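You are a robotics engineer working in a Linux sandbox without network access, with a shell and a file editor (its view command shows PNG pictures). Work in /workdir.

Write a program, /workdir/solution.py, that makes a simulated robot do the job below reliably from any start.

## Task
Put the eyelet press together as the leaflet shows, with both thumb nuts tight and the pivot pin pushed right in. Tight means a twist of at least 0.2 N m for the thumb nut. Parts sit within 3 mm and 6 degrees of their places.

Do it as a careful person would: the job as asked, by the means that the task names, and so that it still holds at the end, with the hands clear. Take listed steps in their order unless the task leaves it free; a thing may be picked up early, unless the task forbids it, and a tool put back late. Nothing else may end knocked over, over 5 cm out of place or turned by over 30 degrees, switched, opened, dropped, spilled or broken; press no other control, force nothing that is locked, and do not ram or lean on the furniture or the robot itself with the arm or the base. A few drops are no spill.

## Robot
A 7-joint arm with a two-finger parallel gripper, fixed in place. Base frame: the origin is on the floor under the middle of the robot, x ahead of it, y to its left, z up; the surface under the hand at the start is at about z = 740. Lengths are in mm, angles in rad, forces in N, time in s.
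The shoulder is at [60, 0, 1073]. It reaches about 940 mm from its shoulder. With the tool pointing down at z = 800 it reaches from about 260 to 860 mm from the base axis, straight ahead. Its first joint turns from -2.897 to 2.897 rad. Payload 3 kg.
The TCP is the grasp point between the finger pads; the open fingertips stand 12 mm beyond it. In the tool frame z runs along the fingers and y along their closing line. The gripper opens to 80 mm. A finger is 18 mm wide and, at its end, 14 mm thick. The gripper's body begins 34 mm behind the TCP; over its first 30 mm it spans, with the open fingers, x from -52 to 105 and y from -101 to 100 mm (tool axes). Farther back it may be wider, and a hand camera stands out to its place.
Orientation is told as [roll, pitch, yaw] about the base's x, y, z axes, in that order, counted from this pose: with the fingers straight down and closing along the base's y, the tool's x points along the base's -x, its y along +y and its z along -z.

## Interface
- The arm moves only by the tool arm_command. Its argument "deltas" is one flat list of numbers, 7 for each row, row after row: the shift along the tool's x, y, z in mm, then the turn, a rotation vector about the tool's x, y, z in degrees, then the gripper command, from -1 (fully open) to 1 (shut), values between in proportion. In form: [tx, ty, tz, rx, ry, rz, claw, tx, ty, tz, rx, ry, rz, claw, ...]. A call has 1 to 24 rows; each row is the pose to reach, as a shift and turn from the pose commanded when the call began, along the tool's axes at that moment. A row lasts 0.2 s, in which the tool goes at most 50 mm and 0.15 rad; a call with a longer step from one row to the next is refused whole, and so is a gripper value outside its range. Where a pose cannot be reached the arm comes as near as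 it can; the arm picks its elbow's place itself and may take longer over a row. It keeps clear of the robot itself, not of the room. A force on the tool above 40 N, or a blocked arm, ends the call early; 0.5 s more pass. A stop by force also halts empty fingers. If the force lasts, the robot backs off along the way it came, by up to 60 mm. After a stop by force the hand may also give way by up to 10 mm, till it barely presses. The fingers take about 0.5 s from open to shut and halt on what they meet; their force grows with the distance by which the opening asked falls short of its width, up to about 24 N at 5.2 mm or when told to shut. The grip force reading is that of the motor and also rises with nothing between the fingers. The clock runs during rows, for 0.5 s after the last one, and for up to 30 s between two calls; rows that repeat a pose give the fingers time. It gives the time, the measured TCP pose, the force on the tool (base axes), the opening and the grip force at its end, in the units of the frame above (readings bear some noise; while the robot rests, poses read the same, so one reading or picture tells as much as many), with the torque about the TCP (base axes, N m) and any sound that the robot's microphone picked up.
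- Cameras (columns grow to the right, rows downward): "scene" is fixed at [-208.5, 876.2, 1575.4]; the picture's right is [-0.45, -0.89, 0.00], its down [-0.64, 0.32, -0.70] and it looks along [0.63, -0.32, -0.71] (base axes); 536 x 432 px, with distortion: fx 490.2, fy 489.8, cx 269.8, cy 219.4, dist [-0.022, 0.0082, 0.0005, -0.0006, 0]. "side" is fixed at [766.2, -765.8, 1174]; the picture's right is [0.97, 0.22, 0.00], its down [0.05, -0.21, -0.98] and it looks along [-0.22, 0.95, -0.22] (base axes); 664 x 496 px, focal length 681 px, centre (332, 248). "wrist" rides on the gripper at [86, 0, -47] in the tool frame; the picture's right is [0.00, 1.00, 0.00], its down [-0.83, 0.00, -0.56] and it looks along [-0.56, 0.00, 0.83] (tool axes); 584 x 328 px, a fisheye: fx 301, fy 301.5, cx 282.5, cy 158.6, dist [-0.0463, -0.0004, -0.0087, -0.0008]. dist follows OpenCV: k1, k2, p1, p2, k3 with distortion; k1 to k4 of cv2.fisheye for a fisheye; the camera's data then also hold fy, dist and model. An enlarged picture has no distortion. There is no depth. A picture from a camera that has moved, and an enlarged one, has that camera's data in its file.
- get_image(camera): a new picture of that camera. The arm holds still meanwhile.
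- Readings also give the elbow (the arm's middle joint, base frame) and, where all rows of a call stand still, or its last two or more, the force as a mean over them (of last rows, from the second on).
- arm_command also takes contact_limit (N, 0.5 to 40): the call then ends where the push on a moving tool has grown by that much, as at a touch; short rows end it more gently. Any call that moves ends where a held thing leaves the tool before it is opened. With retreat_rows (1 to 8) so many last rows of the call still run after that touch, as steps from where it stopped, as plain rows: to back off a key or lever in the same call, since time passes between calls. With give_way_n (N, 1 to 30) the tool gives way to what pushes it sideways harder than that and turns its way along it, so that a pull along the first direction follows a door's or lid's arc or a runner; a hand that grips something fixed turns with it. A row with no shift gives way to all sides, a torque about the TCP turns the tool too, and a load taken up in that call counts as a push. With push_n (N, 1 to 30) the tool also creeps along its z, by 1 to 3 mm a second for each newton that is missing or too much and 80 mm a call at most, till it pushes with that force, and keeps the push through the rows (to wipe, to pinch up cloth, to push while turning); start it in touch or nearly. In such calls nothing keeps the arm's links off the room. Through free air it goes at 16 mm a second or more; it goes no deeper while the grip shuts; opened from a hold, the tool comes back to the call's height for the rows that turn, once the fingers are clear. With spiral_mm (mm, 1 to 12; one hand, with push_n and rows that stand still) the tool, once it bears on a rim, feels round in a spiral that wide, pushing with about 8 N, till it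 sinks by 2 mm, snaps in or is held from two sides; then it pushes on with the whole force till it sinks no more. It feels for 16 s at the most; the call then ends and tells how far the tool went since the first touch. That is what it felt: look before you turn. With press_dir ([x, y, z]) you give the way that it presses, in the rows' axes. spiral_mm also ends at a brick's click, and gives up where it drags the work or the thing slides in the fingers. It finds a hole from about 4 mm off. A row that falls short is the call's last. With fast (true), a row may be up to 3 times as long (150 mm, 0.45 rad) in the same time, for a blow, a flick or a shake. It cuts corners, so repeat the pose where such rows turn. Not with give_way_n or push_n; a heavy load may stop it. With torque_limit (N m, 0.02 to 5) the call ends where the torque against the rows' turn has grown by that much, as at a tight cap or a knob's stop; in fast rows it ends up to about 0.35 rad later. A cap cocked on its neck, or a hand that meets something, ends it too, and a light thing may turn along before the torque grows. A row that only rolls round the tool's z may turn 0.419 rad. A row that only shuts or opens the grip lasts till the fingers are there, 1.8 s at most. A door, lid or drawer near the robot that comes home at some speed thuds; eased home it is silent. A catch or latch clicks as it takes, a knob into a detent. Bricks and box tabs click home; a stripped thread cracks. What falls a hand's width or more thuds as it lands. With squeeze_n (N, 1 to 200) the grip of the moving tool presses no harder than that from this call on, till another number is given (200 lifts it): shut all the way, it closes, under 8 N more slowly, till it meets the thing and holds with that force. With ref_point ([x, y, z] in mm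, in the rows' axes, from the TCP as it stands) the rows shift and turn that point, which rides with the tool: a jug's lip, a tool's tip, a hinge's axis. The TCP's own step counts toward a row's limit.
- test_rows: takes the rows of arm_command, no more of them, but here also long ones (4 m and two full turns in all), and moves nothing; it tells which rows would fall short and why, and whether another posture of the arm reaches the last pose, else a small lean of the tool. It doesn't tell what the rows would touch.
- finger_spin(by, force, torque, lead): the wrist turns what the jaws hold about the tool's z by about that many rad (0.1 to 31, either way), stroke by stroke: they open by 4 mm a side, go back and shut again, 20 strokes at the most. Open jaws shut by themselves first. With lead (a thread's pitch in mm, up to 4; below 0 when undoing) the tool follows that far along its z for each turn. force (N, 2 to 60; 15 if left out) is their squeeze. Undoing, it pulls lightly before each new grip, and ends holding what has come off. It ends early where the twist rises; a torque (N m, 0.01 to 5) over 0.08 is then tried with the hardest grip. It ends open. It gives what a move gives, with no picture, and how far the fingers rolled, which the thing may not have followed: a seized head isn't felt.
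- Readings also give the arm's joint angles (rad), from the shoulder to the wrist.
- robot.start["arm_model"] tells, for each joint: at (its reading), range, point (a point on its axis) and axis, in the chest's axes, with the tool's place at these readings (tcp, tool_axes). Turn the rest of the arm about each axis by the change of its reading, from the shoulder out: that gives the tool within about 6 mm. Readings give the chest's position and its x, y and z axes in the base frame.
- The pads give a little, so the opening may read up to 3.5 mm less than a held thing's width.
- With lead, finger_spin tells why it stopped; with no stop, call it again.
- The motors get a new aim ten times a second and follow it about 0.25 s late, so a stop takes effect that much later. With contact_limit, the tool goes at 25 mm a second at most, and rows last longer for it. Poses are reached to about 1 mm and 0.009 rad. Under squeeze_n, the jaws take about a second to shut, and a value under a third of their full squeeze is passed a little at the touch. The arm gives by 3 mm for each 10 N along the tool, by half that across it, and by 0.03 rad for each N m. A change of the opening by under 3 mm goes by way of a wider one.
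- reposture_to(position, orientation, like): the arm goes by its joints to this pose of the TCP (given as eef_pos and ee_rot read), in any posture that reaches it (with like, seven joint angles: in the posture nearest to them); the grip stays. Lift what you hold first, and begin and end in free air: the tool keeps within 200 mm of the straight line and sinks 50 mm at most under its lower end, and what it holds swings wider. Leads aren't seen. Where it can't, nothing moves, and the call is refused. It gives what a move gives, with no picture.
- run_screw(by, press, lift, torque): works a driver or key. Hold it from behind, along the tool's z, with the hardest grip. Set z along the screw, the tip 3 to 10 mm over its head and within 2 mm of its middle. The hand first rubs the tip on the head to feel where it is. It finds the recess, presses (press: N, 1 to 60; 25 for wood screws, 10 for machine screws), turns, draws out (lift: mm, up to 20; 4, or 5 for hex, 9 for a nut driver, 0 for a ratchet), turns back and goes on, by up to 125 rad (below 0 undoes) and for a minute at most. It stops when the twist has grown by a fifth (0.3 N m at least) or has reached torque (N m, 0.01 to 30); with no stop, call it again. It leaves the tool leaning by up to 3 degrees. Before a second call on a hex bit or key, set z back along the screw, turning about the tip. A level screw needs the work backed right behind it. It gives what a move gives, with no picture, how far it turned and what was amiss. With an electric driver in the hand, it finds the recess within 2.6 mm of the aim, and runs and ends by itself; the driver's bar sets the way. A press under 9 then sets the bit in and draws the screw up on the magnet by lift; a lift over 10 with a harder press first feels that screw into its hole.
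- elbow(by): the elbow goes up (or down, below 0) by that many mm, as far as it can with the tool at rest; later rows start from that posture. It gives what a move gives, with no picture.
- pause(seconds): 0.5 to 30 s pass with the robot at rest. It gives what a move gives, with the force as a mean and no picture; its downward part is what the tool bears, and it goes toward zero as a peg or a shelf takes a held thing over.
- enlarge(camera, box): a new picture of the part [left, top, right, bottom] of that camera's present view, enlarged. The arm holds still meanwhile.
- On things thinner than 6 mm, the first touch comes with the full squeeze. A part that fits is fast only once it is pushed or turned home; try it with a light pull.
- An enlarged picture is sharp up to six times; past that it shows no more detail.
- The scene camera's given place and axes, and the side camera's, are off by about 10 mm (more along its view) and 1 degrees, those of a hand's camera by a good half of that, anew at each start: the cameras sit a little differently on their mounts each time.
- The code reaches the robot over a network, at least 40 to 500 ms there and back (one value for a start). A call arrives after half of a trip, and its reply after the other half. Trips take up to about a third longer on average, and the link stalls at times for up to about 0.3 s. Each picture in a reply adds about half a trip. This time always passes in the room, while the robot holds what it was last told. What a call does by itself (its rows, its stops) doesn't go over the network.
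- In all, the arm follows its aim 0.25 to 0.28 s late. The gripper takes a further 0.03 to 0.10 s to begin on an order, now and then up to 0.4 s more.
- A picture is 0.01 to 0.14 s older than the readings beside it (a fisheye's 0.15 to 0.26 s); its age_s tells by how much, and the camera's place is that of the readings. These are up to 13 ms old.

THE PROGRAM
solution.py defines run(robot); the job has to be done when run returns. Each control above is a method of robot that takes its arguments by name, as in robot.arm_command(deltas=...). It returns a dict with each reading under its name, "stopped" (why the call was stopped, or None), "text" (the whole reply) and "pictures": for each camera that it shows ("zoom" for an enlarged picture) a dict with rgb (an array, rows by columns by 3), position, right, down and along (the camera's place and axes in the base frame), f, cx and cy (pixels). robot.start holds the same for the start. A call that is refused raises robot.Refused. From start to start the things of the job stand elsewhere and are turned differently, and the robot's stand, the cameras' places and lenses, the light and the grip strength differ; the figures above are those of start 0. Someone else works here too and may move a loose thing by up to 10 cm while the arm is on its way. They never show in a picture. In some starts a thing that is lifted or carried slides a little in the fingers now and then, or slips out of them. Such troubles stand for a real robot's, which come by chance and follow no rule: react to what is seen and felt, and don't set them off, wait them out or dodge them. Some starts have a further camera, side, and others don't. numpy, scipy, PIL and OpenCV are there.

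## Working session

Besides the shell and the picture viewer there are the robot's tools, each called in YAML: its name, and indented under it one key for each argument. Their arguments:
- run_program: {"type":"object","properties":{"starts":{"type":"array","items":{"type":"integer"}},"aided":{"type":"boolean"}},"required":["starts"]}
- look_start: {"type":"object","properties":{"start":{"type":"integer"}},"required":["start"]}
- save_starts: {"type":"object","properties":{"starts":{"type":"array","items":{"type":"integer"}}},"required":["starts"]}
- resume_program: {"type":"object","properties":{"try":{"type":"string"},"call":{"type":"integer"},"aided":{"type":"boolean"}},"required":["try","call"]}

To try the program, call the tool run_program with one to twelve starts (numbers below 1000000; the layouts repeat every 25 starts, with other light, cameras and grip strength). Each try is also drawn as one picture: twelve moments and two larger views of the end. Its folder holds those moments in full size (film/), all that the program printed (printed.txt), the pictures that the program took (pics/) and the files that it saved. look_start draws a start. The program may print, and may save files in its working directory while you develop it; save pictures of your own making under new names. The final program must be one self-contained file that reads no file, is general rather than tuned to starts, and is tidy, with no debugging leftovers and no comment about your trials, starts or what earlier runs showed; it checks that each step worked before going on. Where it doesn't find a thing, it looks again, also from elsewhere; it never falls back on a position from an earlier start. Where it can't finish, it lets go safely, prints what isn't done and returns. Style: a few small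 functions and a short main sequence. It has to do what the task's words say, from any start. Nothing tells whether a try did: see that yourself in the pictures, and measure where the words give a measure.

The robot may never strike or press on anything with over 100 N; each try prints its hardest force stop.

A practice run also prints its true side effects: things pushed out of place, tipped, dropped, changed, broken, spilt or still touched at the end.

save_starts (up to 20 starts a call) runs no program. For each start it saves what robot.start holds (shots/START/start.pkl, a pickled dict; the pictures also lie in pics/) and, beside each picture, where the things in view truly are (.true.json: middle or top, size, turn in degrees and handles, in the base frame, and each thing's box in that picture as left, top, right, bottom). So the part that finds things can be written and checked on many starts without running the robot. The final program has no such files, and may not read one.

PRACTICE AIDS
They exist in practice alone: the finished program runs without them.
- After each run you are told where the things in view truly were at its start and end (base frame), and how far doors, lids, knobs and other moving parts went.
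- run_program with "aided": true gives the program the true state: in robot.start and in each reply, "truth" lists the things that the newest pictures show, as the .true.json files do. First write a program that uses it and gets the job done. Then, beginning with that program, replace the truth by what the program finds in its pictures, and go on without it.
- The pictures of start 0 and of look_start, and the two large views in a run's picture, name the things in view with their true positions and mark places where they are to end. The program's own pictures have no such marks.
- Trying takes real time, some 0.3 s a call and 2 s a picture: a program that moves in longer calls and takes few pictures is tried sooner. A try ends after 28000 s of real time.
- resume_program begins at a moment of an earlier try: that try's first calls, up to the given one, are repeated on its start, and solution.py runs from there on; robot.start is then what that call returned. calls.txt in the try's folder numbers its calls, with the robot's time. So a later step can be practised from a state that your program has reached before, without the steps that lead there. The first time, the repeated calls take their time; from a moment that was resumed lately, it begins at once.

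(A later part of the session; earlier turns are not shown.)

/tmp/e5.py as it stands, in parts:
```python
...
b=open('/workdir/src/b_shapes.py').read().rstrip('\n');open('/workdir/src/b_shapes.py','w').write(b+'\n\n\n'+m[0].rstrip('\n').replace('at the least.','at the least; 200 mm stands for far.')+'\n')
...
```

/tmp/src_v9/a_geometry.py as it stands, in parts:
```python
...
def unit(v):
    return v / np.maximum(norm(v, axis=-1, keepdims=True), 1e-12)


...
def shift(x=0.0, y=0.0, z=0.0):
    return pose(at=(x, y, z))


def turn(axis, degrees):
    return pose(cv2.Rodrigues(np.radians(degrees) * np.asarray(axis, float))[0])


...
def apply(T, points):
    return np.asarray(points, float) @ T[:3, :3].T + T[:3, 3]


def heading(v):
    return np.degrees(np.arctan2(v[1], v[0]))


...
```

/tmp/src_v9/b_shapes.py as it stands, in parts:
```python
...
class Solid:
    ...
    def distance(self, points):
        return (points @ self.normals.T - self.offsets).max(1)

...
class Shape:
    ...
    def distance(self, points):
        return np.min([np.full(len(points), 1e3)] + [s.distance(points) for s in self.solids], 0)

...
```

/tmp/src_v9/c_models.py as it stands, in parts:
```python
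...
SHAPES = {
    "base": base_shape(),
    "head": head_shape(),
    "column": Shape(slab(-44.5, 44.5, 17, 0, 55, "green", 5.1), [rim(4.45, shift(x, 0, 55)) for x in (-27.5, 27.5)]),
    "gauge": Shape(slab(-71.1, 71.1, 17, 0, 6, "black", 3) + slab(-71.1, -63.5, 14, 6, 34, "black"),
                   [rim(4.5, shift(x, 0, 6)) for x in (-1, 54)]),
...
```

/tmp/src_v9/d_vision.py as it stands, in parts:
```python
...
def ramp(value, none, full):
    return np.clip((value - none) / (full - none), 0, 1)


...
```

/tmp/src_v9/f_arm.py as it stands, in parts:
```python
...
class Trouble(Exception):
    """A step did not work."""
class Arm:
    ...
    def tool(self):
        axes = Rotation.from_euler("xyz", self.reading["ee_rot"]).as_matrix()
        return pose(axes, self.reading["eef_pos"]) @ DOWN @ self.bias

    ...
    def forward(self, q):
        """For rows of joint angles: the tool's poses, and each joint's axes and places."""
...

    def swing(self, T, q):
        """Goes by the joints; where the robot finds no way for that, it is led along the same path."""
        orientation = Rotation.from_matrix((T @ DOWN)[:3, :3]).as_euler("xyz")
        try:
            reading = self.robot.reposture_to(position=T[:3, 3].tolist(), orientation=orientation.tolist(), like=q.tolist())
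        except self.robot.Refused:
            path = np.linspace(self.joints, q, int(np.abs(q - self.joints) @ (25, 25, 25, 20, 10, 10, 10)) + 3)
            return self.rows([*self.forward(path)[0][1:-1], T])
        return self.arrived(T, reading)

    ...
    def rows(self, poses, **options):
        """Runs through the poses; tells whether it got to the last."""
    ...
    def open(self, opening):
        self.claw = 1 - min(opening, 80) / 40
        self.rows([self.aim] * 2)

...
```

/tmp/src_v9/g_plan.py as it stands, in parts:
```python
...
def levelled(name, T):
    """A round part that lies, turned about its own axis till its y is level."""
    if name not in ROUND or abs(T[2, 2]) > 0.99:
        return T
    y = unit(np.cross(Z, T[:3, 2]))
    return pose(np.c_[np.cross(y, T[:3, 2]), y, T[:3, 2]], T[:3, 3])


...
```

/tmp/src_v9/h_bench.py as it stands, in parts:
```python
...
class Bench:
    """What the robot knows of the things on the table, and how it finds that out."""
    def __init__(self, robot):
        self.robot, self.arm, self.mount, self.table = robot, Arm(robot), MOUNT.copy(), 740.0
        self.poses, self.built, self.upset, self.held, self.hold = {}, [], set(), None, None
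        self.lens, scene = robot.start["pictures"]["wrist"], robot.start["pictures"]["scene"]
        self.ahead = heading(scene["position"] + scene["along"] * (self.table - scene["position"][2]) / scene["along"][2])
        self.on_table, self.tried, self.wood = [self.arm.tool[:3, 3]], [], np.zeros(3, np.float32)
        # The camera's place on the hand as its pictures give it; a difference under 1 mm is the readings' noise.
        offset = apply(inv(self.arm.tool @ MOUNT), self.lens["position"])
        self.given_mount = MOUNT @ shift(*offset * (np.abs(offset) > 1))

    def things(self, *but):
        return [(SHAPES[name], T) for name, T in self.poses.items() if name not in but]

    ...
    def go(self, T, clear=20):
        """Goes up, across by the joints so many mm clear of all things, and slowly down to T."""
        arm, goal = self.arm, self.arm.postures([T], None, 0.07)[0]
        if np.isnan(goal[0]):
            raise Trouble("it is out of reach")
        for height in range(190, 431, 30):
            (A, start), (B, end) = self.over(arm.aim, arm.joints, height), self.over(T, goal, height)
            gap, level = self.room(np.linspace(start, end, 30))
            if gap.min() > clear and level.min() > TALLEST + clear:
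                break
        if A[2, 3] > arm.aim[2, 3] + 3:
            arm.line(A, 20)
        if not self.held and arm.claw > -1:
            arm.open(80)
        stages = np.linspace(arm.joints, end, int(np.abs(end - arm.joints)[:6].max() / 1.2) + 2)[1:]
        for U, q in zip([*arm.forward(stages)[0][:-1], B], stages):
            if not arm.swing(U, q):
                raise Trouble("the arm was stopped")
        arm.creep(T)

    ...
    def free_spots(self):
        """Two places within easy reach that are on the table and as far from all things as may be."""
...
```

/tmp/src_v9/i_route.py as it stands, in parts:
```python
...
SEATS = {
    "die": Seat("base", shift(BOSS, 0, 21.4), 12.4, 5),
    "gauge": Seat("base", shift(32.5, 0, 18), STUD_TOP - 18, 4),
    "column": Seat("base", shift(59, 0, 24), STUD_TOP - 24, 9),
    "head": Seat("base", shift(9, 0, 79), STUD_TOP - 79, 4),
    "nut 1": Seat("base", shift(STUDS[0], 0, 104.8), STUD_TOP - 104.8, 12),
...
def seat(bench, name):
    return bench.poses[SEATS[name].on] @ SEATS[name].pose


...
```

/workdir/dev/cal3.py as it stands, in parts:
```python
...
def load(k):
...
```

View /workdir/m.png

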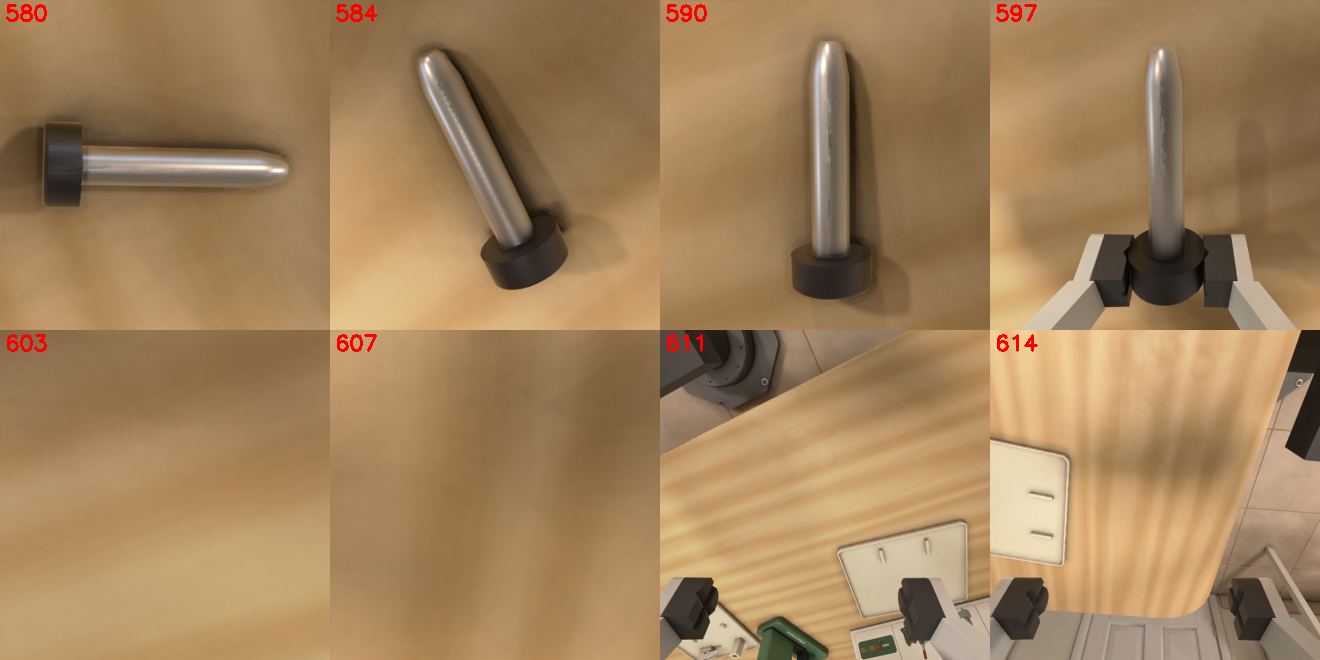

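```bash
cd /workdir; python - <<'EOF'
import pickle,glob,numpy as np,re,os
np.set_printoptions(precision=0,suppress=True)
for d in sorted(glob.glob('runs/0[1-3]*')):
    if not os.path.exists(d+'/out.txt') or not os.path.exists(d+'/log.pkl'): continue
    L=open(d+'/out.txt').read().split('\n')
    idx=[i for i,l in enumerate(L) if 'TROUBLE' in l and 'not in the fingers' in l]
    if not idx: continue
    log=pickle.load(open(d+'/log.pkl','rb'))[1]
    for i in idx:
        c=int(L[i].split()[0]);name=L[i].split('TROUBLE ')[1].split(' it')[0]
        lif=[int(l.split()[0]) for l in L[:i] if 'lifted' in l]
        n,k,r=log[c-1];prev=[x[2] for x in log[:c-1] if 'eef_pos' in x[2]][-1]
        nxt=[int(l.split()[0]) for l in L[i:] if ' down ' in l and 'set' not in l]
        p=np.array(log[nxt[0]-1][2]['eef_pos']) if nxt else np.zeros(3)
        print(d[5:],name,n[:6],'calls since lift',c-lif[-1] if lif else None,'from',np.array(prev['eef_pos']),'to',np.array(r['eef_pos']),'dt',round(r['time_s']-prev['time_s'],1),'next grasp',p,'dist',int(np.linalg.norm((p-r['eef_pos'])[:2])))
EOF
python - <<'EOF'
import json,numpy as np
for n,pts in ((611,[(0,150),(320,0)]),(614,[(295,0),(245,230),(150,285),(0,280)])):
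    j=json.load(open(f'/workdir/runs/037_start127/pics/{n}_zoom.json'))
    import cv2;s=cv2.imread(f'/workdir/runs/037_start127/pics/{n}_zoom.png').shape[0]/330
    for u,v in pts:
        d=np.array(j['along'])+np.array(j['right'])*(u*s-j['cx'])/j['f']+np.array(j['down'])*(v*s-j['cy'])/j['f'];p=np.array(j['position']);print((p+d*(740-p[2])/d[2]).round())
print(json.load(open(f'/workdir/runs/037_start127/pics/000_wrist.json'))['position'])
EOF
```

```text
017_start1 ram arm_co calls since lift 1 from [448. 476. 795.] to [450. 472. 927.] dt 2.2 next grasp [443. 470. 764.] dist 6
018_start29 die arm_co calls since lift None from [ 509. -316.  767.] to [ 509. -316.  802.] dt 2.8 next grasp [ 510. -317.  767.] dist 1
018_start29 column arm_co calls since lift 39 from [517.   6. 794.] to [517.   6. 794.] dt 1.8 next grasp [508. -68. 794.] dist 74
018_start33 nut 1 arm_co calls since lift 38 from [ 584. -226.  759.] to [ 584. -226.  759.] dt 1.9 next grasp [ 574. -166.  767.] dist 60
018_start41 die arm_co calls since lift None from [864. 214. 767.] to [864. 214. 767.] dt 1.4 next grasp [834. 350. 861.] dist 139
018_start47 spring arm_co calls since lift 116 from [602. 551. 761.] to [602. 550. 761.] dt 1.7 next grasp [673. 608. 759.] dist 91
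019_start25 column arm_co calls since lift 1 from [196. 584. 832.] to [195. 584. 962.] dt 2.5 next grasp [188. 629. 799.] dist 45
019_start25 column arm_co calls since lift 127 from [243. 571. 780.] to [243. 571. 822.] dt 3.2 next grasp [ 93. 591. 767.] dist 151
019_start25 nut 1 arm_co calls since lift 38 from [565. 361. 767.] to [564. 361. 794.] dt 2.7 next grasp [566. 362. 760.] dist 2
019_start26 column arm_co calls since lift 63 from [614. 546. 789.] to [614. 546. 829.] dt 3.1 next grasp [600. 552. 790.] dist 15
019_start40 die arm_co calls since lift 159 from [540.  81. 768.] to [539.  81. 793.] dt 2.4 next grasp [538.  84. 767.] dist 3
019_start40 die arm_co calls since lift 7 from [572. 442. 835.] to [527. 460. 838.] dt 5.6 next grasp [634. 439. 761.] dist 108
019_start43 die arm_co calls since lift None from [639. 160. 766.] to [639. 160. 766.] dt 1.5 next grasp [533. 147. 756.] dist 106
019_start43 die arm_co calls since lift None from [533. 147. 756.] to [534. 146. 786.] dt 2.6 next grasp [0. 0. 0.] dist 553
019_start48 nut 2 arm_co calls since lift 121 from [ 622. -443.  756.] to [ 622. -442.  785.] dt 2.5 next grasp [ 624. -440.  755.] dist 2
019_start49 nut 1 arm_co calls since lift 40 from [ 218. -499.  757.] to [ 218. -499.  757.] dt 1.6 next grasp [ 167. -449.  756.] dist 71
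019_start63 gauge repost calls since lift 2 from [152. 701. 960.] to [ 506.  320. 1030.] dt 2.3 next grasp [411. 727. 772.] dist 418
019_start66 die arm_co calls since lift 127 from [556.  72. 767.] to [556.  72. 767.] dt 1.5 next grasp [541. -26. 757.] dist 99
020_start53 die arm_co calls since lift 4 from [ 533. -224.  828.] to [ 533. -224.  828.] dt 1.8 next grasp [ 523. -241.  759.] dist 19
020_start53 column arm_co calls since lift 4 from [824.  35. 894.] to [824.  35. 893.] dt 2.2 next grasp [823.  35. 794.] dist 1
020_start53 nut 1 arm_co calls since lift 4 from [ 613. -203.  801.] to [ 613. -203.  801.] dt 1.9 next grasp [ 612. -197.  761.] dist 5
020_start53 ram arm_co calls since lift 4 from [707.  18. 858.] to [707.  18. 858.] dt 2.3 next grasp [710.  15. 761.] dist 3
020_start53 ram arm_co calls since lift 22 from [710.  15. 761.] to [710.  15. 760.] dt 1.7 next grasp [ 741. -253.  860.] dist 270
020_start54 column arm_co calls since lift 71 from [517.   6. 793.] to [518.   7. 822.] dt 2.5 next grasp [516.   8. 794.] dist 1
020_start54 column arm_co calls since lift 4 from [516.   6. 895.] to [516.   6. 895.] dt 1.5 next grasp [471. -98. 767.] dist 113
020_start54 head arm_co calls since lift 1 from [649. 283. 812.] to [649. 282. 874.] dt 2.2 next grasp [660. 278. 771.] dist 11
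020_start54 nut 1 arm_co calls since lift 4 from [ 468. -369.  856.] to [ 468. -369.  856.] dt 1.7 next grasp [ 470. -431.  756.] dist 61
020_start54 ram arm_co calls since lift 4 from [ 684. -412.  821.] to [ 684. -412.  820.] dt 1.7 next grasp [ 684. -413.  760.] dist 0
020_start54 ram arm_co calls since lift 43 from [ 684. -413.  760.] to [ 683. -413.  787.] dt 2.2 next grasp [ 684. -400.  760.] dist 12
020_start54 pin arm_co calls since lift 4 from [ 643. -270.  862.] to [ 643. -270.  862.] dt 1.7 next grasp [ 660. -213.  763.] dist 59
020_start55 gauge arm_co calls since lift 4 from [275. 568. 842.] to [275. 568. 842.] dt 1.8 next grasp [254. 545. 772.] dist 31
020_start55 head repost calls since lift 111 from [563. 578. 959.] to [551. 183. 965.] dt 5.0 next grasp [599. 271. 777.] dist 100
020_start55 head arm_co calls since lift 37 from [316. 480. 769.] to [316. 480. 809.] dt 3.5 next grasp [306. 460. 798.] dist 22
020_start55 ram arm_co calls since lift 4 from [437. 309. 820.] to [437. 309. 820.] dt 1.7 next grasp [470. 324. 758.] dist 36
020_start55 lever arm_co calls since lift 4 from [732. 384. 960.] to [732. 384. 960.] dt 1.7 next grasp [796. 341. 766.] dist 77
020_start57 die arm_co calls since lift 4 from [655. -54. 932.] to [655. -54. 932.] dt 1.6 next grasp [686. -49. 765.] dist 30
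020_start57 column arm_co calls since lift 4 from [748. 192. 835.] to [748. 192. 835.] dt 1.7 next grasp [0. 0. 0.] dist 771
020_start59 column arm_co calls since lift 4 from [746. 170. 838.] to [746. 170. 838.] dt 1.6 next grasp [739. 172. 770.] dist 7
020_start59 nut 1 arm_co calls since lift 4 from [ 530. -294.  924.] to [ 530. -294.  924.] dt 1.6 next grasp [ 504. -288.  756.] dist 26
020_start59 ram arm_co calls since lift 4 from [ 648. -314.  819.] to [ 648. -314.  819.] dt 1.6 next grasp [ 685. -314.  764.] dist 37
020_start59 lever arm_co calls since lift 4 from [ 739. -394.  921.] to [ 739. -394.  921.] dt 1.7 next grasp [ 738. -393.  860.] dist 1
020_start60 die arm_co calls since lift 4 from [ 588. -236.  833.] to [ 588. -236.  833.] dt 1.8 next grasp [ 591. -254.  766.] dist 17
020_start60 gauge arm_co calls since lift 4 from [544. 222. 939.] to [544. 222. 939.] dt 1.8 next grasp [601. 261. 779.] dist 69
020_start60 head arm_co calls since lift 4 from [662. 216. 834.] to [662. 216. 834.] dt 1.8 next grasp [606. 262. 768.] dist 72
020_start60 nut 1 arm_co calls since lift 4 from [ 506. -336.  917.] to [ 506. -336.  917.] dt 1.8 next grasp [ 294. -318.  759.] dist 212
020_start60 ram arm_co calls since lift 4 from [ 784. -161.  863.] to [ 784. -161.  863.] dt 1.8 next grasp [ 785. -161.  763.] dist 0
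020_start60 ram arm_co calls since lift 22 from [ 785. -161.  763.] to [ 786. -160.  763.] dt 1.5 next grasp [ 799. -213.  762.] dist 54
020_start60 lever arm_co calls since lift 4 from [ 738. -394.  901.] to [ 738. -394.  901.] dt 1.8 next grasp [ 738. -393.  860.] dist 0
020_start60 pin arm_co calls since lift 4 from [ 642. -371.  924.] to [ 642. -371.  924.] dt 1.8 next grasp [ 748. -343.  764.] dist 110
020_start61 gauge arm_co calls since lift 43 from [603. 533. 789.] to [603. 533. 789.] dt 1.5 next grasp [601. 532. 792.] dist 3
020_start61 gauge arm_co calls since lift 60 from [601. 532. 792.] to [601. 532. 792.] dt 1.4 next grasp [604. 532. 790.] dist 3
020_start61 gauge arm_co calls since lift 77 from [604. 532. 790.] to [604. 532. 790.] dt 1.5 next grasp [593. 484. 769.] dist 48
020_start61 gauge arm_co calls since lift 4 from [592. 485. 828.] to [592. 485. 828.] dt 1.7 next grasp [584. 392. 777.] dist 93
020_start61 nut 1 arm_co calls since lift 4 from [ 505. -159.  916.] to [ 505. -159.  916.] dt 1.6 next grasp [ 459. -146.  758.] dist 47
020_start61 spring arm_co calls since lift 4 from [496. -22. 860.] to [496. -22. 860.] dt 1.6 next grasp [469. -13. 760.] dist 28
020_start61 ram arm_co calls since lift 4 from [ 818. -254.  800.] to [ 818. -254.  800.] dt 1.6 next grasp [ 804. -253.  759.] dist 13
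020_start61 lever arm_co calls since lift 4 from [ 736. -145.  920.] to [ 736. -145.  920.] dt 1.7 next grasp [ 681. -270.  760.] dist 137
020_start61 pin arm_co calls since lift 4 from [ 642. -119.  924.] to [ 642. -119.  924.] dt 1.7 next grasp [ 596. -270.  756.] dist 158
020_start62 head arm_co calls since lift 4 from [672. 297. 873.] to [672. 297. 873.] dt 1.7 next grasp [688. 287. 798.] dist 18
020_start62 spring arm_co calls since lift 4 from [ 478. -305.  820.] to [ 478. -305.  820.] dt 1.7 next grasp [ 514. -340.  763.] dist 49
020_start62 lever arm_co calls since lift 4 from [ 739. -244.  961.] to [ 739. -244.  961.] dt 1.7 next grasp [ 739. -463.  779.] dist 219
020_start64 die arm_co calls since lift 4 from [625. 203. 827.] to [625. 203. 827.] dt 1.6 next grasp [586. 203. 758.] dist 38
020_start64 column arm_co calls since lift 4 from [424. 650. 837.] to [424. 650. 837.] dt 1.6 next grasp [411. 690. 796.] dist 41
020_start64 nut 1 arm_co calls since lift 4 from [623. 321. 809.] to [623. 321. 809.] dt 1.6 next grasp [628. 327. 767.] dist 8
020_start64 spring arm_co calls since lift 39 from [531. 344. 760.] to [531. 344. 760.] dt 1.4 next grasp [557. 390. 762.] dist 53
020_start64 spring arm_co calls since lift 4 from [556. 390. 922.] to [556. 390. 922.] dt 1.6 next grasp [547. 408. 763.] dist 19
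020_start64 lever arm_co calls since lift 4 from [801. 314. 960.] to [801. 314. 960.] dt 1.6 next grasp [0. 0. 0.] dist 860
020_start65 die arm_co calls since lift 4 from [722. 446. 809.] to [722. 446. 809.] dt 1.9 next grasp [336. 671. 776.] dist 447
020_start65 column arm_co calls since lift 4 from [444. 676. 839.] to [444. 676. 839.] dt 1.8 next grasp [441. 692. 772.] dist 15
020_start65 head arm_co calls since lift 4 from [246. 547. 929.] to [246. 547. 929.] dt 1.9 next grasp [240. 626. 773.] dist 79
020_start65 ram arm_co calls since lift 4 from [676. 243. 810.] to [676. 243. 810.] dt 1.7 next grasp [673. 245. 769.] dist 3
020_start65 pin arm_co calls since lift 4 from [751. 228. 823.] to [751. 228. 823.] dt 2.0 next grasp [752. 227. 762.] dist 1
020_start68 die arm_co calls since lift 4 from [638. 159. 926.] to [638. 159. 926.] dt 1.7 next grasp [669. 127. 766.] dist 44
020_start68 head arm_co calls since lift 4 from [401. 595. 872.] to [401. 595. 872.] dt 1.7 next grasp [398. 609. 772.] dist 13
020_start68 nut 1 arm_co calls since lift 4 from [590. 197. 798.] to [590. 197. 798.] dt 1.9 next grasp [553. 185. 756.] dist 38
020_start68 spring arm_co calls since lift 4 from [722. 277. 804.] to [722. 277. 804.] dt 2.1 next grasp [713. 275. 764.] dist 9
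020_start68 ram arm_co calls since lift 4 from [808. 216. 824.] to [808. 216. 824.] dt 1.7 next grasp [803. 224. 780.] dist 9
020_start68 lever arm_co calls since lift 4 from [836. 279. 921.] to [836. 279. 921.] dt 1.7 next grasp [866. 120. 757.] dist 161
020_start73 pin arm_co calls since lift 4 from [ 642. -321.  803.] to [ 642. -321.  803.] dt 1.9 next grasp [ 755. -239.  764.] dist 139
021_start75 nut 2 arm_co calls since lift 1 from [622. 292. 799.] to [623. 293. 807.] dt 1.2 next grasp [621. 297. 759.] dist 4
021_start80 gauge arm_co calls since lift 1 from [273. 569. 822.] to [272. 568. 960.] dt 2.2 next grasp [326. 495. 767.] dist 90
021_start81 column arm_co calls since lift 1 from [541. 647. 837.] to [542. 647. 950.] dt 2.4 next grasp [494. 636. 792.] dist 48
021_start81 column arm_co calls since lift 1 from [495. 637. 833.] to [495. 636. 959.] dt 2.5 next grasp [452. 663. 767.] dist 50
021_start81 column arm_co calls since lift 2 from [452. 663. 806.] to [451. 663. 907.] dt 2.5 next grasp [414. 611. 767.] dist 63
022_start87 gauge arm_co calls since lift 4 from [592. 374. 838.] to [591. 374. 838.] dt 1.8 next grasp [577. 391. 785.] dist 22
022_start87 gauge arm_co calls since lift 1 from [577. 390. 826.] to [577. 392. 929.] dt 2.2 next grasp [642. 411. 769.] dist 67
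022_start87 column arm_co calls since lift 4 from [535.  64. 895.] to [535.  64. 895.] dt 1.7 next grasp [487.  43. 767.] dist 52
022_start87 nut 1 arm_co calls since lift 4 from [ 478. -159.  815.] to [ 478. -159.  815.] dt 2.0 next grasp [ 476. -171.  755.] dist 12
022_start87 spring arm_co calls since lift 4 from [ 478. -304.  919.] to [ 478. -304.  919.] dt 1.7 next grasp [ 398. -268.  764.] dist 88
022_start87 ram arm_co calls since lift 4 from [ 367. -197.  860.] to [ 367. -197.  860.] dt 1.7 next grasp [ 370. -197.  757.] dist 3
022_start87 lever arm_co calls since lift 4 from [ 738. -244.  960.] to [ 738. -244.  960.] dt 1.7 next grasp [ 741. -336.  771.] dist 92
022_start87 pin arm_co calls since lift 4 from [ 642. -220.  824.] to [ 642. -220.  824.] dt 1.7 next grasp [ 719. -128.  760.] dist 119
022_start88 die arm_co calls since lift 4 from [797. 259. 926.] to [797. 259. 926.] dt 1.7 next grasp [151. 700. 782.] dist 781
022_start88 column arm_co calls since lift 4 from [454. 608. 954.] to [454. 608. 954.] dt 1.7 next grasp [452. 608. 794.] dist 1
022_start88 head arm_co calls since lift 4 from [272. 739. 958.] to [272. 739. 958.] dt 1.7 next grasp [283. 723. 770.] dist 19
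022_start88 spring arm_co calls since lift 4 from [ 766.  350. 1021.] to [ 766.  350. 1021.] dt 1.7 next grasp [868. 304. 766.] dist 112
022_start88 ram arm_co calls since lift 43 from [767. 475. 769.] to [766. 475. 772.] dt 1.3 next grasp [775. 492. 765.] dist 18
022_start89 column arm_co calls since lift 4 from [422. 650. 857.] to [422. 650. 857.] dt 1.6 next grasp [413. 614. 801.] dist 36
022_start89 nut 2 arm_co calls since lift 4 from [720. 200. 819.] to [720. 200. 819.] dt 1.9 next grasp [709. 206. 760.] dist 12
022_start89 spring arm_co calls since lift 4 from [529. 343. 800.] to [529. 342. 800.] dt 1.6 next grasp [514. 291. 762.] dist 53
022_start89 ram arm_co calls since lift 4 from [725.  76. 861.] to [725.  76. 861.] dt 1.6 next grasp [724.  74. 762.] dist 1
022_start89 lever arm_co calls since lift 4 from [ 801.  313. 1021.] to [ 801.  313. 1021.] dt 1.7 next grasp [799. 315. 861.] dist 2
022_start89 pin arm_co calls since lift 4 from [715. 263. 824.] to [715. 263. 824.] dt 1.7 next grasp [781. 329. 772.] dist 93
022_start90 head arm_co calls since lift 4 from [247. 547. 809.] to [247. 547. 809.] dt 1.9 next grasp [231. 559. 795.] dist 20
022_start90 lever arm_co calls since lift 4 from [835. 278. 920.] to [835. 278. 920.] dt 1.9 next grasp [836. 278. 861.] dist 0
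022_start90 pin arm_co calls since lift 4 from [750. 228. 863.] to [750. 228. 863.] dt 1.9 next grasp [717. 232. 762.] dist 33
022_start91 die arm_co calls since lift None from [863. 215. 767.] to [863. 215. 767.] dt 1.4 next grasp [823. 131. 758.] dist 93
022_start91 die arm_co calls since lift 4 from [823. 131. 817.] to [823. 131. 817.] dt 1.6 next grasp [788.  63. 762.] dist 76
022_start91 gauge arm_co calls since lift 4 from [377. 499. 831.] to [377. 499. 831.] dt 1.6 next grasp [373. 506. 768.] dist 8
022_start91 nut 1 arm_co calls since lift 4 from [682. 157. 916.] to [682. 157. 916.] dt 1.6 next grasp [712. 183. 764.] dist 39
022_start91 ram arm_co calls since lift 4 from [546. 356. 799.] to [546. 356. 799.] dt 1.6 next grasp [559. 355. 763.] dist 13
022_start91 lever arm_co calls since lift 4 from [834. 348. 901.] to [834. 348. 901.] dt 1.6 next grasp [834. 349. 860.] dist 0
022_start91 pin arm_co calls since lift 4 from [750. 300. 923.] to [750. 300. 923.] dt 1.5 next grasp [790. 337. 762.] dist 54
022_start92 gauge arm_co calls since lift 4 from [239. 581. 867.] to [239. 581. 867.] dt 1.6 next grasp [246. 579. 767.] dist 8
022_start92 column arm_co calls since lift 1 from [227. 510. 833.] to [226. 509. 960.] dt 2.4 next grasp [226. 509. 795.] dist 0
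022_start92 column repost calls since lift 2 from [224. 510. 961.] to [449. 410. 960.] dt 2.0 next grasp [251. 504. 793.] dist 218
022_start92 head arm_co calls since lift 4 from [384. 700. 829.] to [384. 700. 829.] dt 1.7 next grasp [370. 711. 797.] dist 18
022_start92 nut 2 arm_co calls since lift 4 from [733. 240. 858.] to [733. 240. 858.] dt 1.6 next grasp [728. 229. 766.] dist 11
022_start92 lever arm_co calls since lift 4 from [834. 348. 920.] to [834. 348. 920.] dt 1.8 next grasp [750. 268. 765.] dist 116
022_start93 column arm_co calls since lift 4 from [475. 624. 957.] to [475. 624. 957.] dt 1.7 next grasp [592. 532. 770.] dist 149
022_start93 head arm_co calls since lift 4 from [398. 599. 830.] to [398. 599. 830.] dt 1.6 next grasp [389. 611. 798.] dist 15
022_start93 nut 1 arm_co calls since lift 4 from [589. 197. 914.] to [589. 198. 914.] dt 1.7 next grasp [627. 290. 770.] dist 99
022_start93 spring arm_co calls since lift 4 from [720. 276. 801.] to [720. 276. 801.] dt 2.1 next grasp [733. 271. 761.] dist 13
022_start93 ram arm_co calls since lift 4 from [806. 218. 803.] to [806. 218. 803.] dt 1.7 next grasp [808. 220. 763.] dist 2
022_start93 lever arm_co calls since lift 4 from [834. 278. 961.] to [834. 278. 961.] dt 1.7 next grasp [0. 0. 0.] dist 879
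022_start94 die arm_co calls since lift 4 from [ 573. -178.  806.] to [ 573. -178.  806.] dt 1.7 next grasp [ 622. -204.  762.] dist 55
022_start94 head arm_co calls since lift 4 from [664. 168. 930.] to [664. 168. 930.] dt 1.6 next grasp [656. 164. 799.] dist 8
022_start94 nut 1 arm_co calls since lift 4 from [ 618. -322.  819.] to [ 618. -322.  819.] dt 1.7 next grasp [ 610. -313.  759.] dist 12
022_start94 spring arm_co calls since lift 4 from [ 865. -282.  859.] to [ 865. -282.  859.] dt 1.7 next grasp [ 469. -194.  762.] dist 405
022_start95 die arm_co calls since lift 4 from [644. 297. 871.] to [644. 297. 871.] dt 1.6 next grasp [643. 297. 771.] dist 0
022_start95 gauge arm_co calls since lift 4 from [451. 449. 830.] to [451. 449. 830.] dt 1.6 next grasp [451. 464. 771.] dist 14
022_start95 head arm_co calls since lift 4 from [303. 548. 888.] to [303. 548. 888.] dt 1.6 next grasp [310. 539. 799.] dist 11
022_start95 nut 1 arm_co calls since lift 4 from [701. 142. 915.] to [701. 142. 915.] dt 1.6 next grasp [732. 122. 767.] dist 37
022_start95 spring arm_co calls since lift 4 from [607. 233. 802.] to [607. 233. 802.] dt 1.8 next grasp [552. 212. 761.] dist 58
022_start96 head arm_co calls since lift 4 from [641. 525. 885.] to [641. 525. 885.] dt 1.7 next grasp [638. 541. 794.] dist 16
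022_start96 nut 2 arm_co calls since lift 4 from [709. 321. 799.] to [709. 321. 799.] dt 1.7 next grasp [718. 323. 758.] dist 9
022_start96 ram arm_co calls since lift 4 from [561. 271. 819.] to [561. 271. 819.] dt 1.9 next grasp [520. 308. 757.] dist 55
022_start96 pin arm_co calls since lift 4 from [785. 265. 863.] to [785. 265. 863.] dt 1.7 next grasp [0. 0. 0.] dist 828
022_start97 head arm_co calls since lift 4 from [281. 736. 959.] to [281. 736. 959.] dt 1.7 next grasp [292. 739. 770.] dist 11
022_start97 nut 2 arm_co calls since lift 4 from [758. 208. 855.] to [758. 208. 855.] dt 1.6 next grasp [790. 246. 755.] dist 49
022_start97 spring arm_co calls since lift 4 from [603. 551. 919.] to [603. 551. 919.] dt 1.8 next grasp [597. 562. 763.] dist 12
022_start97 pin arm_co calls since lift 4 from [679. 305. 862.] to [679. 305. 862.] dt 1.6 next grasp [727. 349. 761.] dist 65
022_start98 die arm_co calls since lift 4 from [ 642. -384.  810.] to [ 642. -384.  810.] dt 1.6 next grasp [ 632. -357.  761.] dist 29
022_start98 gauge arm_co calls since lift 4 from [659. 270. 873.] to [659. 270. 873.] dt 1.6 next grasp [650. 285. 775.] dist 17
022_start98 column arm_co calls since lift 1 from [737. 185. 837.] to [738. 184. 948.] dt 2.3 next grasp [690. 151. 773.] dist 57
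022_start98 nut 1 arm_co calls since lift 4 from [ 570. -298.  919.] to [ 570. -298.  919.] dt 1.9 next grasp [ 561. -303.  767.] dist 10
022_start98 spring repost calls since lift 2 from [739.  18. 930.] to [602.  26. 930.] dt 2.2 next grasp [721.   8. 762.] dist 120
[276.  25. 740.]
[277. 546. 740.]
[265.  60. 740.]
[215. 459. 740.]
[401. 677. 740.]
[776. 697. 740.]
[266.4, 334.0, 1138.2]Traceback (most recent call last):
  File "<stdin>", line 14, in <module>
IndexError: list index out of range
```

```bash
cd /workdir && ls runs/027_start116 | head -20 | tr '\n' ' '; grep -n "TROUBLE\|lifted" runs/027_start116/out.txt | head -4; python - <<'EOF'
import pickle,glob,numpy as np
np.set_printoptions(precision=0,suppress=True)
for d in ['runs/027_start116']+sorted(glob.glob('runs/025*'))+sorted(glob.glob('runs/032*')):
    try: L=open(d+'/out.txt').read().split('\n');log=pickle.load(open(d+'/log.pkl','rb'))[1]
    except Exception as e: print(d,e);continue
    for l in L:
        if 'TROUBLE' in l and 'not in the fingers' in l:
            c=int(l.split()[0]);n,k,r=log[c-1];prev=[x[2] for x in log[:c-1] if 'eef_pos' in x[2]][-1]
            print(d,l[:40],n,prev['eef_pos'],r['eef_pos'],round(r['time_s']-prev['time_s'],1))
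V=[]
log=pickle.load(open('runs/032_start112/log.pkl','rb'))[1];prev=None
for n,k,r in log:
    if 'eef_pos' not in r: continue
    if n=='reposture_to' and prev and r['finger_force']>15: V.append((int(np.linalg.norm(np.subtract(r['eef_pos'],prev['eef_pos']))),round(r['time_s']-prev['time_s'],1),round(float(np.abs(np.subtract(r['joint angles'],prev['joint angles'])).max()),2)))
    prev=r
print(V)
EOF
ls dev; grep -n "free_spots" -r src dev | cut -c1-160
```

```text
calls.txt film film.png log.pkl out.txt pics printed.txt s005_scene.jpg solution.py v000_identify_column.jpg v001_identify_gauge.jpg v002_identify_nut1.jpg v003_identify_spring.jpg v004_identify_die.jpg v006_locate_die.jpg v007_last_die.jpg v008_press_base.jpg v009_hold_die.jpg v010_hold_die.jpg v011_seated_die.jpg 27:67 134s   lifted 20 18.7 24.7 [-0. -0.]
runs/025_start106 638 1363s TROUBLE spring it is not in th arm_command [587.6, 203.6, 759.3] [587.6, 203.7, 758.6] 1.7
runs/025_start107 242 525s TROUBLE nut 1 it is not in the  arm_command [506.3, -101.0, 755.0] [506.3, -101.0, 755.1] 1.6
runs/025_start108 588 1175s TROUBLE ram it is not in the f arm_command [434.9, 275.0, 758.5] [434.8, 275.7, 781.9] 2.3
runs/032_start1004 70 158s TROUBLE die it is not in the fin arm_command [508.7, -316.3, 765.8] [508.5, -316.6, 765.8] 1.5
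runs/032_start1013 636 1503s TROUBLE ram it is not in the f reposture_to [456.0, 589.7, 980.9] [158.6, 480.2, 960.1] 2.4
runs/032_start1015 66 172s TROUBLE die it is not in the fin arm_command [720.3, 449.2, 806.0] [720.1, 449.0, 806.0] 1.3
runs/032_start1015 178 512s TROUBLE gauge it is not in the  arm_command [333.7, 671.3, 816.6] [334.9, 671.8, 926.3] 2.7
runs/032_start1022 373 868s TROUBLE nut 2 it is not in the  arm_command [757.4, 208.5, 753.4] [758.1, 207.3, 794.0] 3.6
runs/032_start1022 588 1408s TROUBLE spring it is not in th arm_command [601.0, 549.9, 798.0] [601.7, 549.1, 929.7] 2.6
runs/032_start1022 666 1658s TROUBLE ram it is not in the f arm_command [506.7, 139.5, 904.4] [508.0, 139.1, 859.7] 4.8
runs/032_start1039 290 613s TROUBLE gauge it is not in the  reposture_to [601.3, 91.0, 958.8] [597.7, 114.1, 966.2] 2.1
runs/032_start112 97 250s TROUBLE die it is not in the fin arm_command [734.5, 36.4, 765.8] [734.6, 36.4, 804.7] 2.9
[(60, 2.3, 0.82), (308, 5.6, 3.28), (191, 3.8, 1.95), (272, 4.3, 2.28), (254, 6.1, 3.66), (390, 3.3, 1.63), (464, 2.6, 1.04), (148, 2.4, 0.79), (180, 2.4, 0.78), (330, 2.0, 0.55), (384, 2.8, 1.06)]
ba.py
cal2.pkl
cal2.py
cal3.py
cal4.py
cal5.py
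cal6.py
cal7.py
cal8.py
calall.py
chaos.py
col.py
collect.py
data.py
dims.py
dims1.py
dims2.py
dims3.py
dims4.py
dims5.py
dims6.py
dims7.py
ed.py
found.pkl
found0.pkl
found13.pkl
found17.pkl
harness.py
lib0.py
mount4.npy
mount4b.npy
mounts.pkl
moves.py
moves2.py
nut.py
nut2.py
ortho.py
pba.py
plot.py
r5.sh
sec.sh
show.py
slide.py
slips.py
sum.py
t1.py
t10.py
t11.py
t12.py
t13.py
t14.py
t15.py
t16.py
t17.py
t18.py
t19.py
t2.py
t20.py
t21.py
t22.py
t22b.py
t23.py
t24.py
t25.py
t26.py
t27.py
t28.py
t29.py
t3.py
t30.py
t4.py
t5.py
t6.py
t7.py
t8.py
t9.py
tr.py
x1.py
src/i_route.py:76:    spots = np.array([spot @ turn(Z, heading(spot[:, 3]) + yaw) for spot in bench.free_spots() for yaw in range(0, 360, 45)])
src/h_bench.py:279:    def free_spots(self):
dev/t8.py:8:    line+=str([(int(norm(T[:2,3])),int(distance(b.things(),T[None,:3,3]+2*Z)[0])) for T in b.free_spots()])
```

```bash
cd /workdir && sed -n 56,80p runs/026_start116/calls.txt | tr '\n' ';'; echo; python - <<'EOF'
import json,glob,numpy as np
for f in sorted(glob.glob('/workdir/runs/026_start116/pics/0[5-9]?_zoom.json')):
    j=json.load(open(f));p,a=np.array(j['position']),np.array(j['along']);print(f[-14:-10],p,(p+a*(750-p[2])/a[2]).round())
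EOF
cat dev/t8.py; sed -n 1,40p dev/t7.py; cat dev/chaos.py
```

```text
56 117.5 s enlarge;57 124.0 s arm_command;58 130.6 s reposture_to;59 136.1 s arm_command;60 136.2 s enlarge;61 137.8 s arm_command;62 141.5 s arm_command;63 142.5 s arm_command;64 143.6 s arm_command;65 144.7 s arm_command;66 145.7 s arm_command;67 148.8 s arm_command;68 150.2 s arm_command;69 152.5 s arm_command;70 154.8 s arm_command;71 156.2 s arm_command;72 161.1 s reposture_to;73 162.3 s arm_command;74 162.5 s enlarge;75 163.6 s arm_command;76 166.7 s reposture_to;77 167.9 s arm_command;78 168.1 s enlarge;79 178.4 s arm_command;80 180.4 s reposture_to;
/053 [630.3 450.6 979. ] [739. 383. 750.]
/058 [723.3 354.7 955.2] [860. 213. 750.]
/063 [812.9  21.3 955.5] [867. 214. 750.]
/068 [720.7 356.9 956.2] [859. 214. 750.]
/074 [927.2 222.7 914.9] [885. 218. 750.]
/091 [738.9 179.  978.7] [863. 210. 750.]
/096 [648.8 428.8 930.4] [862. 210. 750.]
exec(open('/workdir/dev/data.py').read())
import types
FO=pickle.load(open('/workdir/dev/found.pkl','rb'))
if len(sys.argv)>2: note=lambda *a:print(*[round(float(x),1) if isinstance(x,float) else x for x in a])
for s in eval(sys.argv[1]):
    st=pickle.load(open(f'/workdir/shots/{s}/start.pkl','rb'));b=Bench(types.SimpleNamespace(start=st));b.poses={n:levelled(n,T) for n,T in FO[s].items()};b.table=b.poses['base'][2,3];line='';t0=time.time()
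    b.on_table += [p for name, T in b.poses.items() for p in apply(T, SHAPES[name].corners[::3])]
    line+=str([(int(norm(T[:2,3])),int(distance(b.things(),T[None,:3,3]+2*Z)[0])) for T in b.free_spots()])
    for n in SEATS:
        for k in range(4):
            try: m=plan(b,n)
            except Trouble: line+=f' {n.upper()}-NONE';break
            B=seat(b,n)@m.goal if m.to_seat else m.goal
            l=angle(slanted(m.start@m.grasp,*m.slant)[:3,2],-Z),angle((B@m.grasp)[:3,2],-Z)
            if max(l)>25 or not m.to_seat or any(m.slant) or k: line+=f" {m.part[:3]}{'' if m.to_seat else '>T'}{'S%d,%d'%m.slant if any(m.slant) else ''}({l[0]:.0f},{l[1]:.0f})"
            b.poses[m.part]=levelled(m.part,B)
            if m.to_seat: break
        b.poses[n]=seat(b,n);b.built.append(n)
    print(s,line,round(time.time()-t0),flush=True)
exec(open('/workdir/dev/data.py').read())
M=pickle.load(open('/workdir/dev/mounts.pkl','rb'));ims=[];labs=[]
FO={**pickle.load(open('/workdir/dev/found0.pkl','rb')),**pickle.load(open('/workdir/dev/found13.pkl','rb'))}
for n,tn,o in (('die','lower die','spring'),('spring','return spring','die')):
  for s in range(25):
    st,V,tr=load(logfile(s),M[s][0]);P=FO[s];table=M[s][1][2,3]
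    if tn not in V: continue
    v=V[tn][0];things=[(SHAPES[k],T) for k,T in P.items() if k not in(n,o)];v.screens=things+[(hand_shape(80,False),v.tool)]
    T=shift(*tr[tn]['centre'][:2],P[n][2,3])
    sc,T=refine(n,T,[v],3,things,table);s2,_=refine(o,T,[v],3,things,table)
    ims.append(overlay(v,SHAPES[n],T,crop=190,dots=len(sys.argv)>1));labs.append(f'{s} {sc*100:.0f}/{s2*100:.0f}')
mont(ims,10,'/workdir/m.png',1,labs);print(*labs,sep=' | ')

_take, _dropped = take, set()
def take(bench, move):
    _take(bench, move)
    arm = bench.arm
    rng = np.random.default_rng(int(abs(arm.aim[0, 3]) * 1000))
    if move.part in _dropped or rng.random() > CHAOS.get(move.part, 0.5):
        _dropped.add(move.part)
        return
    _dropped.add(move.part)
    h, tilt = rng.choice([0, 20, 60, 120]), rng.choice([-1, 1]) * rng.uniform(10, 40)
    T = shift(z=h) @ arm.aim @ turn(Y, tilt * (0.5 if move.part in ("head", "gauge") and h < 50 else 1)) @ turn(X, rng.uniform(-1, 1) * min(h / 3, 25))
    q = arm.postures([T], arm.joints, 0.05)
    if not np.isfinite(q[0, 0]) or bench.room(q)[0][0] < 10:
        T = shift(z=h) @ arm.aim
    arm.line(shift(z=h) @ arm.aim, 10)
    arm.line(T)
    note("TROUBLE CHAOS drop", move.part, h, tilt)
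    arm.open(80)
    arm.shut(move.width)
CHAOS = {"die": 0.6, "gauge": 0.3, "column": 0.4, "head": 0.5, "nut 1": 0.5, "spring": 0.6, "ram": 0.5, "lever": 0.7, "pin": 0.5}
def run(robot):
    bench = Bench(robot)
    for name in SEATS:
        checkpoint(bench, name)
        if name in bench.built: continue
        if not persist(assemble, bench, name):
            note("TROUBLE FAILED", name)
            print("Not done:", name)
            if name in ("gauge", "column", "head", "lever"): break
            continue
        bench.built.append(name)
    persist(withdraw, bench, "hand")
```

```bash
cd /workdir && python - <<'EOF'
p='src/h_bench.py';s=open(p).read()
s=s[:s.index('    def free_spots(self):')]+'''    def free_spots(self, name):
        """Two places for a part: within easy reach, well in from the table's edge, clear of things and not far to carry."""
        spots = np.array([apply(turn(Z, self.ahead + a), (r, 0, self.table + 2))
                          for r in range(440, 701, 15) for a in range(-50, 51, 2)])
        hull = cv2.convexHull(np.float32(self.on_table)[:, None, :2].copy())
        within = np.array([cv2.pointPolygonTest(hull, spot[:2].tolist(), True) for spot in spots])
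        carry = norm(spots[:, :2] - self.poses.get(name, self.arm.tool)[:2, 3], axis=1)
        merit = np.min([distance(self.things(name), spots), within + 70, 0 * within + 120], 0)
        merit -= np.abs(norm(spots[:, :2], axis=1) - 560) / 20 + carry / 30
        first = spots[merit.argmax()]
        second = spots[np.argmax(merit - 1e3 * (norm(spots - first, axis=1) < 120))]
        return [shift(*spot[:2], self.table) for spot in (first, second)]
'''
s=s.replace("self.on_table, self.tried, self.wood = [self.arm.tool[:3, 3]], [], np.zeros(3, np.float32)","self.on_table, self.tried, self.wood = [], [], np.zeros(3, np.float32)")
s=s.replace('''        stages = np.linspace(arm.joints, end, int(np.abs(end - arm.joints)[:6].max() / 1.2) + 2)[1:]
''','''        if self.held and not arm.lead(B, end) and arm.reading["stopped"]:
            raise Trouble("the arm was stopped")
        stages = np.linspace(arm.joints, end, int(np.abs(end - arm.joints)[:6].max() / 1.2) + 2)[1:]
''').replace('"""Goes up, across by the joints so many mm clear of all things, and slowly down to T."""','"""Goes up, across so many mm clear of all things (gently with a load), and slowly down to T."""')
open(p,'w').write(s)
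p='src/i_route.py';s=open(p).read()
s=s.replace("""    spots = np.array([spot @ turn(Z, heading(spot[:, 3]) + yaw) for spot in bench.free_spots() for yaw in range(0, 360, 45)])""","""    spots = np.array([T @ turn(Z, heading(T[:, 3]) + yaw) for T in bench.free_spots(name) for yaw in range(0, 360, 45)])""")
open(p,'w').write(s)
p='src/f_arm.py';s=open(p).read()
s=s.replace('''    def swing(self, T, q):
        """Goes by the joints; where the robot finds no way for that, it is led along the same path."""''','''    def lead(self, T, q):
        """Leads the tool slowly to T, along the path that the joints would take to this posture."""
        path = np.linspace(self.joints, q, int(norm((q - self.joints) * (35, 30, 25, 28, 12, 12, 9))) + 3)
        return self.rows([*self.forward(path)[0][1:-1], T])

    def swing(self, T, q):
        """Goes by the joints, or is led where the robot finds no way for that."""''')
s=s.replace('''            path = np.linspace(self.joints, q, int(np.abs(q - self.joints) @ (25, 25, 25, 20, 10, 10, 10)) + 3)
            return self.rows([*self.forward(path)[0][1:-1], T])
''','''            return self.lead(T, q)
''')
open(p,'w').write(s)
EOF
cat > dev/t31.py <<'EOF'
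exec(open('/workdir/dev/data.py').read())
import types
FO=pickle.load(open('/workdir/dev/found.pkl','rb'))
def old(self,start):
        spots = np.array([apply(turn(Z, self.ahead + a), (r, 0, self.table + 2)) for r in range(440, 701, 15) for a in range(-50, 51, 2)])
        hull = cv2.convexHull(np.float32(self.on_table+[start])[:, None, :2].copy())
        within = np.array([cv2.pointPolygonTest(hull, spot[:2].tolist(), True) for spot in spots])
        merit = np.min([distance(self.things(), spots), within + 70, 0 * within + 120], 0)
        merit -= np.abs(norm(spots[:, :2], axis=1) - 560) / 20
        first = spots[merit.argmax()]
        second = spots[np.argmax(merit - 1e3 * (norm(spots - first, axis=1) < 120))]
        return [shift(*spot[:2], self.table) for spot in (first, second)]
R=[]
for s in range(25):
    st=pickle.load(open(f'/workdir/shots/{s}/start.pkl','rb'));b=Bench(types.SimpleNamespace(start=st));b.poses={n:levelled(n,T) for n,T in FO[s].items()};b.table=b.poses['base'][2,3]
    b.on_table += [p for name, T in b.poses.items() for p in apply(T, SHAPES[name].corners[::3])]
    L=b.poses['leaflet'];ah=max([L[:2,0],-L[:2,0],L[:2,1],-L[:2,1]],key=lambda a:a@turn(Z,b.ahead)[:2,0]);ah=unit(ah)
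    row=[]
    for n in SEATS:
        if n in('die','column','ram','pin'):
            row.append([[(T[:2,3]@ah,distance(b.things(n),T[None,:3,3]+2*Z)[0],norm((T-b.poses[n])[:2,3])) for T in S] for S in (old(b,b.arm.tool[:3,3]),b.free_spots(n))])
        b.poses[n]=seat(b,n);b.built.append(n)
    R.append(row)
R=np.array(R);np.set_printoptions(precision=0,suppress=True)
for i,n in enumerate(('die','column','ram','pin')):
    for v in (0,1): print(n,'old new'.split()[v],'min',R[:,i,v].min(0).ravel(),'median',np.median(R[:,i,v],0).ravel())
EOF
head -12 dev/data.py | cut -c1-200; export OMP_NUM_THREADS=1; python dev/t31.py
```

```text
import pickle,sys,glob,time
for f in sorted(glob.glob('/workdir/src/*.py')): exec(compile(open(f).read(),f,'exec'))
note=show=scene_shot=checkpoint=lambda *a:None
sys.path.insert(0,'/workdir')
from mont import mont
np.set_printoptions(precision=2,suppress=True,linewidth=170)
def logfile(s): return [f for f in sorted(glob.glob(f'/workdir/runs/0[01][019]_start{s}/log.pkl'))][-1]
def cam_pose(p): return pose(Rotation.from_matrix(np.c_[p['right'],p['down'],p['along']]).as_matrix(),p['position'])
def load(fn,mount):
    st,log=pickle.load(open(fn,'rb'));V={};r=st;tr={}
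    for i,l in enumerate(log):
        if 'eef_pos' in l[2]: r=l[2]
die old min [425.  70. 127. 390.  64.  96.] median [492. 100. 277. 496.  84. 324.]
die new min [438.  52.  29. 458.  43.  17.] median [552.  80. 228. 542.  67. 299.]
column old min [420.  71. 138. 390.  64. 126.] median [492. 108. 355. 496.  91. 344.]
column new min [452.  63.  23. 460.  45.  31.] median [545.  86. 280. 530.  67. 301.]
ram old min [426.  76. 106. 390.  64.  93.] median [494. 111. 268. 491.  92. 312.]
ram new min [420.  65.  16. 458.  46.  10.] median [541.  89. 240. 530.  71. 244.]
pin old min [426.  76. 228. 420.  64. 185.] median [494. 120. 303. 491.  99. 318.]
pin new min [420.  65. 203. 458.  46. 162.] median [538.  89. 304. 531.  70. 228.]
```

```bash
cd /workdir && python - <<'EOF'
p='src/h_bench.py';s=open(p).read()
s=s.replace("self.on_table, self.tried, self.wood = [], [], np.zeros(3, np.float32)","self.on_table, self.tried, self.wood = [self.arm.tool[:3, 3]], [], np.zeros(3, np.float32)")
s=s.replace("/ 20 + carry / 30","/ 20 + carry / 15 + 20 * ramp(within, 100, 0)")
open(p,'w').write(s)
EOF
export OMP_NUM_THREADS=1; cat >> dev/t31.py <<'EOF'
print(R[2,2])
EOF
python dev/t31.py; sed -i 's/b.free_spots()/b.free_spots("ram")/' dev/t8.py; (timeout 280 python dev/t8.py "range(0,13)" > /tmp/a.txt 2>&1 &  timeout 280 python dev/t8.py "range(13,25)" > /tmp/b.txt 2>&1; wait); cat /tmp/a.txt /tmp/b.txt | cut -c1-230
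```

```text
die old min [425.  70. 127. 390.  64.  96.] median [492. 100. 277. 496.  84. 324.]
die new min [434.  56.  29. 425.  51.  17.] median [517.  94. 228. 515.  80. 269.]
column old min [420.  71. 138. 390.  64. 126.] median [492. 108. 355. 496.  91. 344.]
column new min [439.  52.  35. 420.  45.  29.] median [527. 107. 340. 506.  81. 312.]
ram old min [426.  76. 106. 390.  64.  93.] median [494. 111. 268. 491.  92. 312.]
ram new min [420.  58.  11. 420.  64.  10.] median [528. 115. 260. 508.  87. 284.]
pin old min [426.  76. 228. 420.  64. 185.] median [494. 120. 303. 491.  99. 318.]
pin new min [420.  58. 215. 420.  49. 188.] median [517. 115. 264. 506.  91. 284.]
[[[545.  96. 106.]
  [684.  89.  93.]]

 [[595. 124.  11.]
  [530.  77. 130.]]]
0 [(575, 16), (530, 85)] lev>T(0,0) die(30,30) ram(19,70) 74
1 [(575, 59), (530, 107)] col>TS20,0(20,0) col(0,0) ram>T(7,7) ram(43,40) 83
2 [(605, 1), (530, 77)] gau>T(1,0) gau(0,0) ram>T(3,3) ram(53,30) pin(32,52) 60
3 [(440, 119), (454, 104)] ram(35,50) pin(13,31) 34
13 [(515, 108), (515, 101)] lev>T(10,10) spr>T(30,30) spr(10,10) ram>T(21,7) ram(53,30) pin>T(12,10) pin(10,18) 149
14 [(560, 75), (635, 31)] gau>T(2,0) gau(0,0) ram(24,50) 38
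15 [(545, 100), (515, 70)] gau(30,30) ram(17,90) 39
16 [(560, 117), (545, 111)] col(40,40) ram(9,90) 39
```

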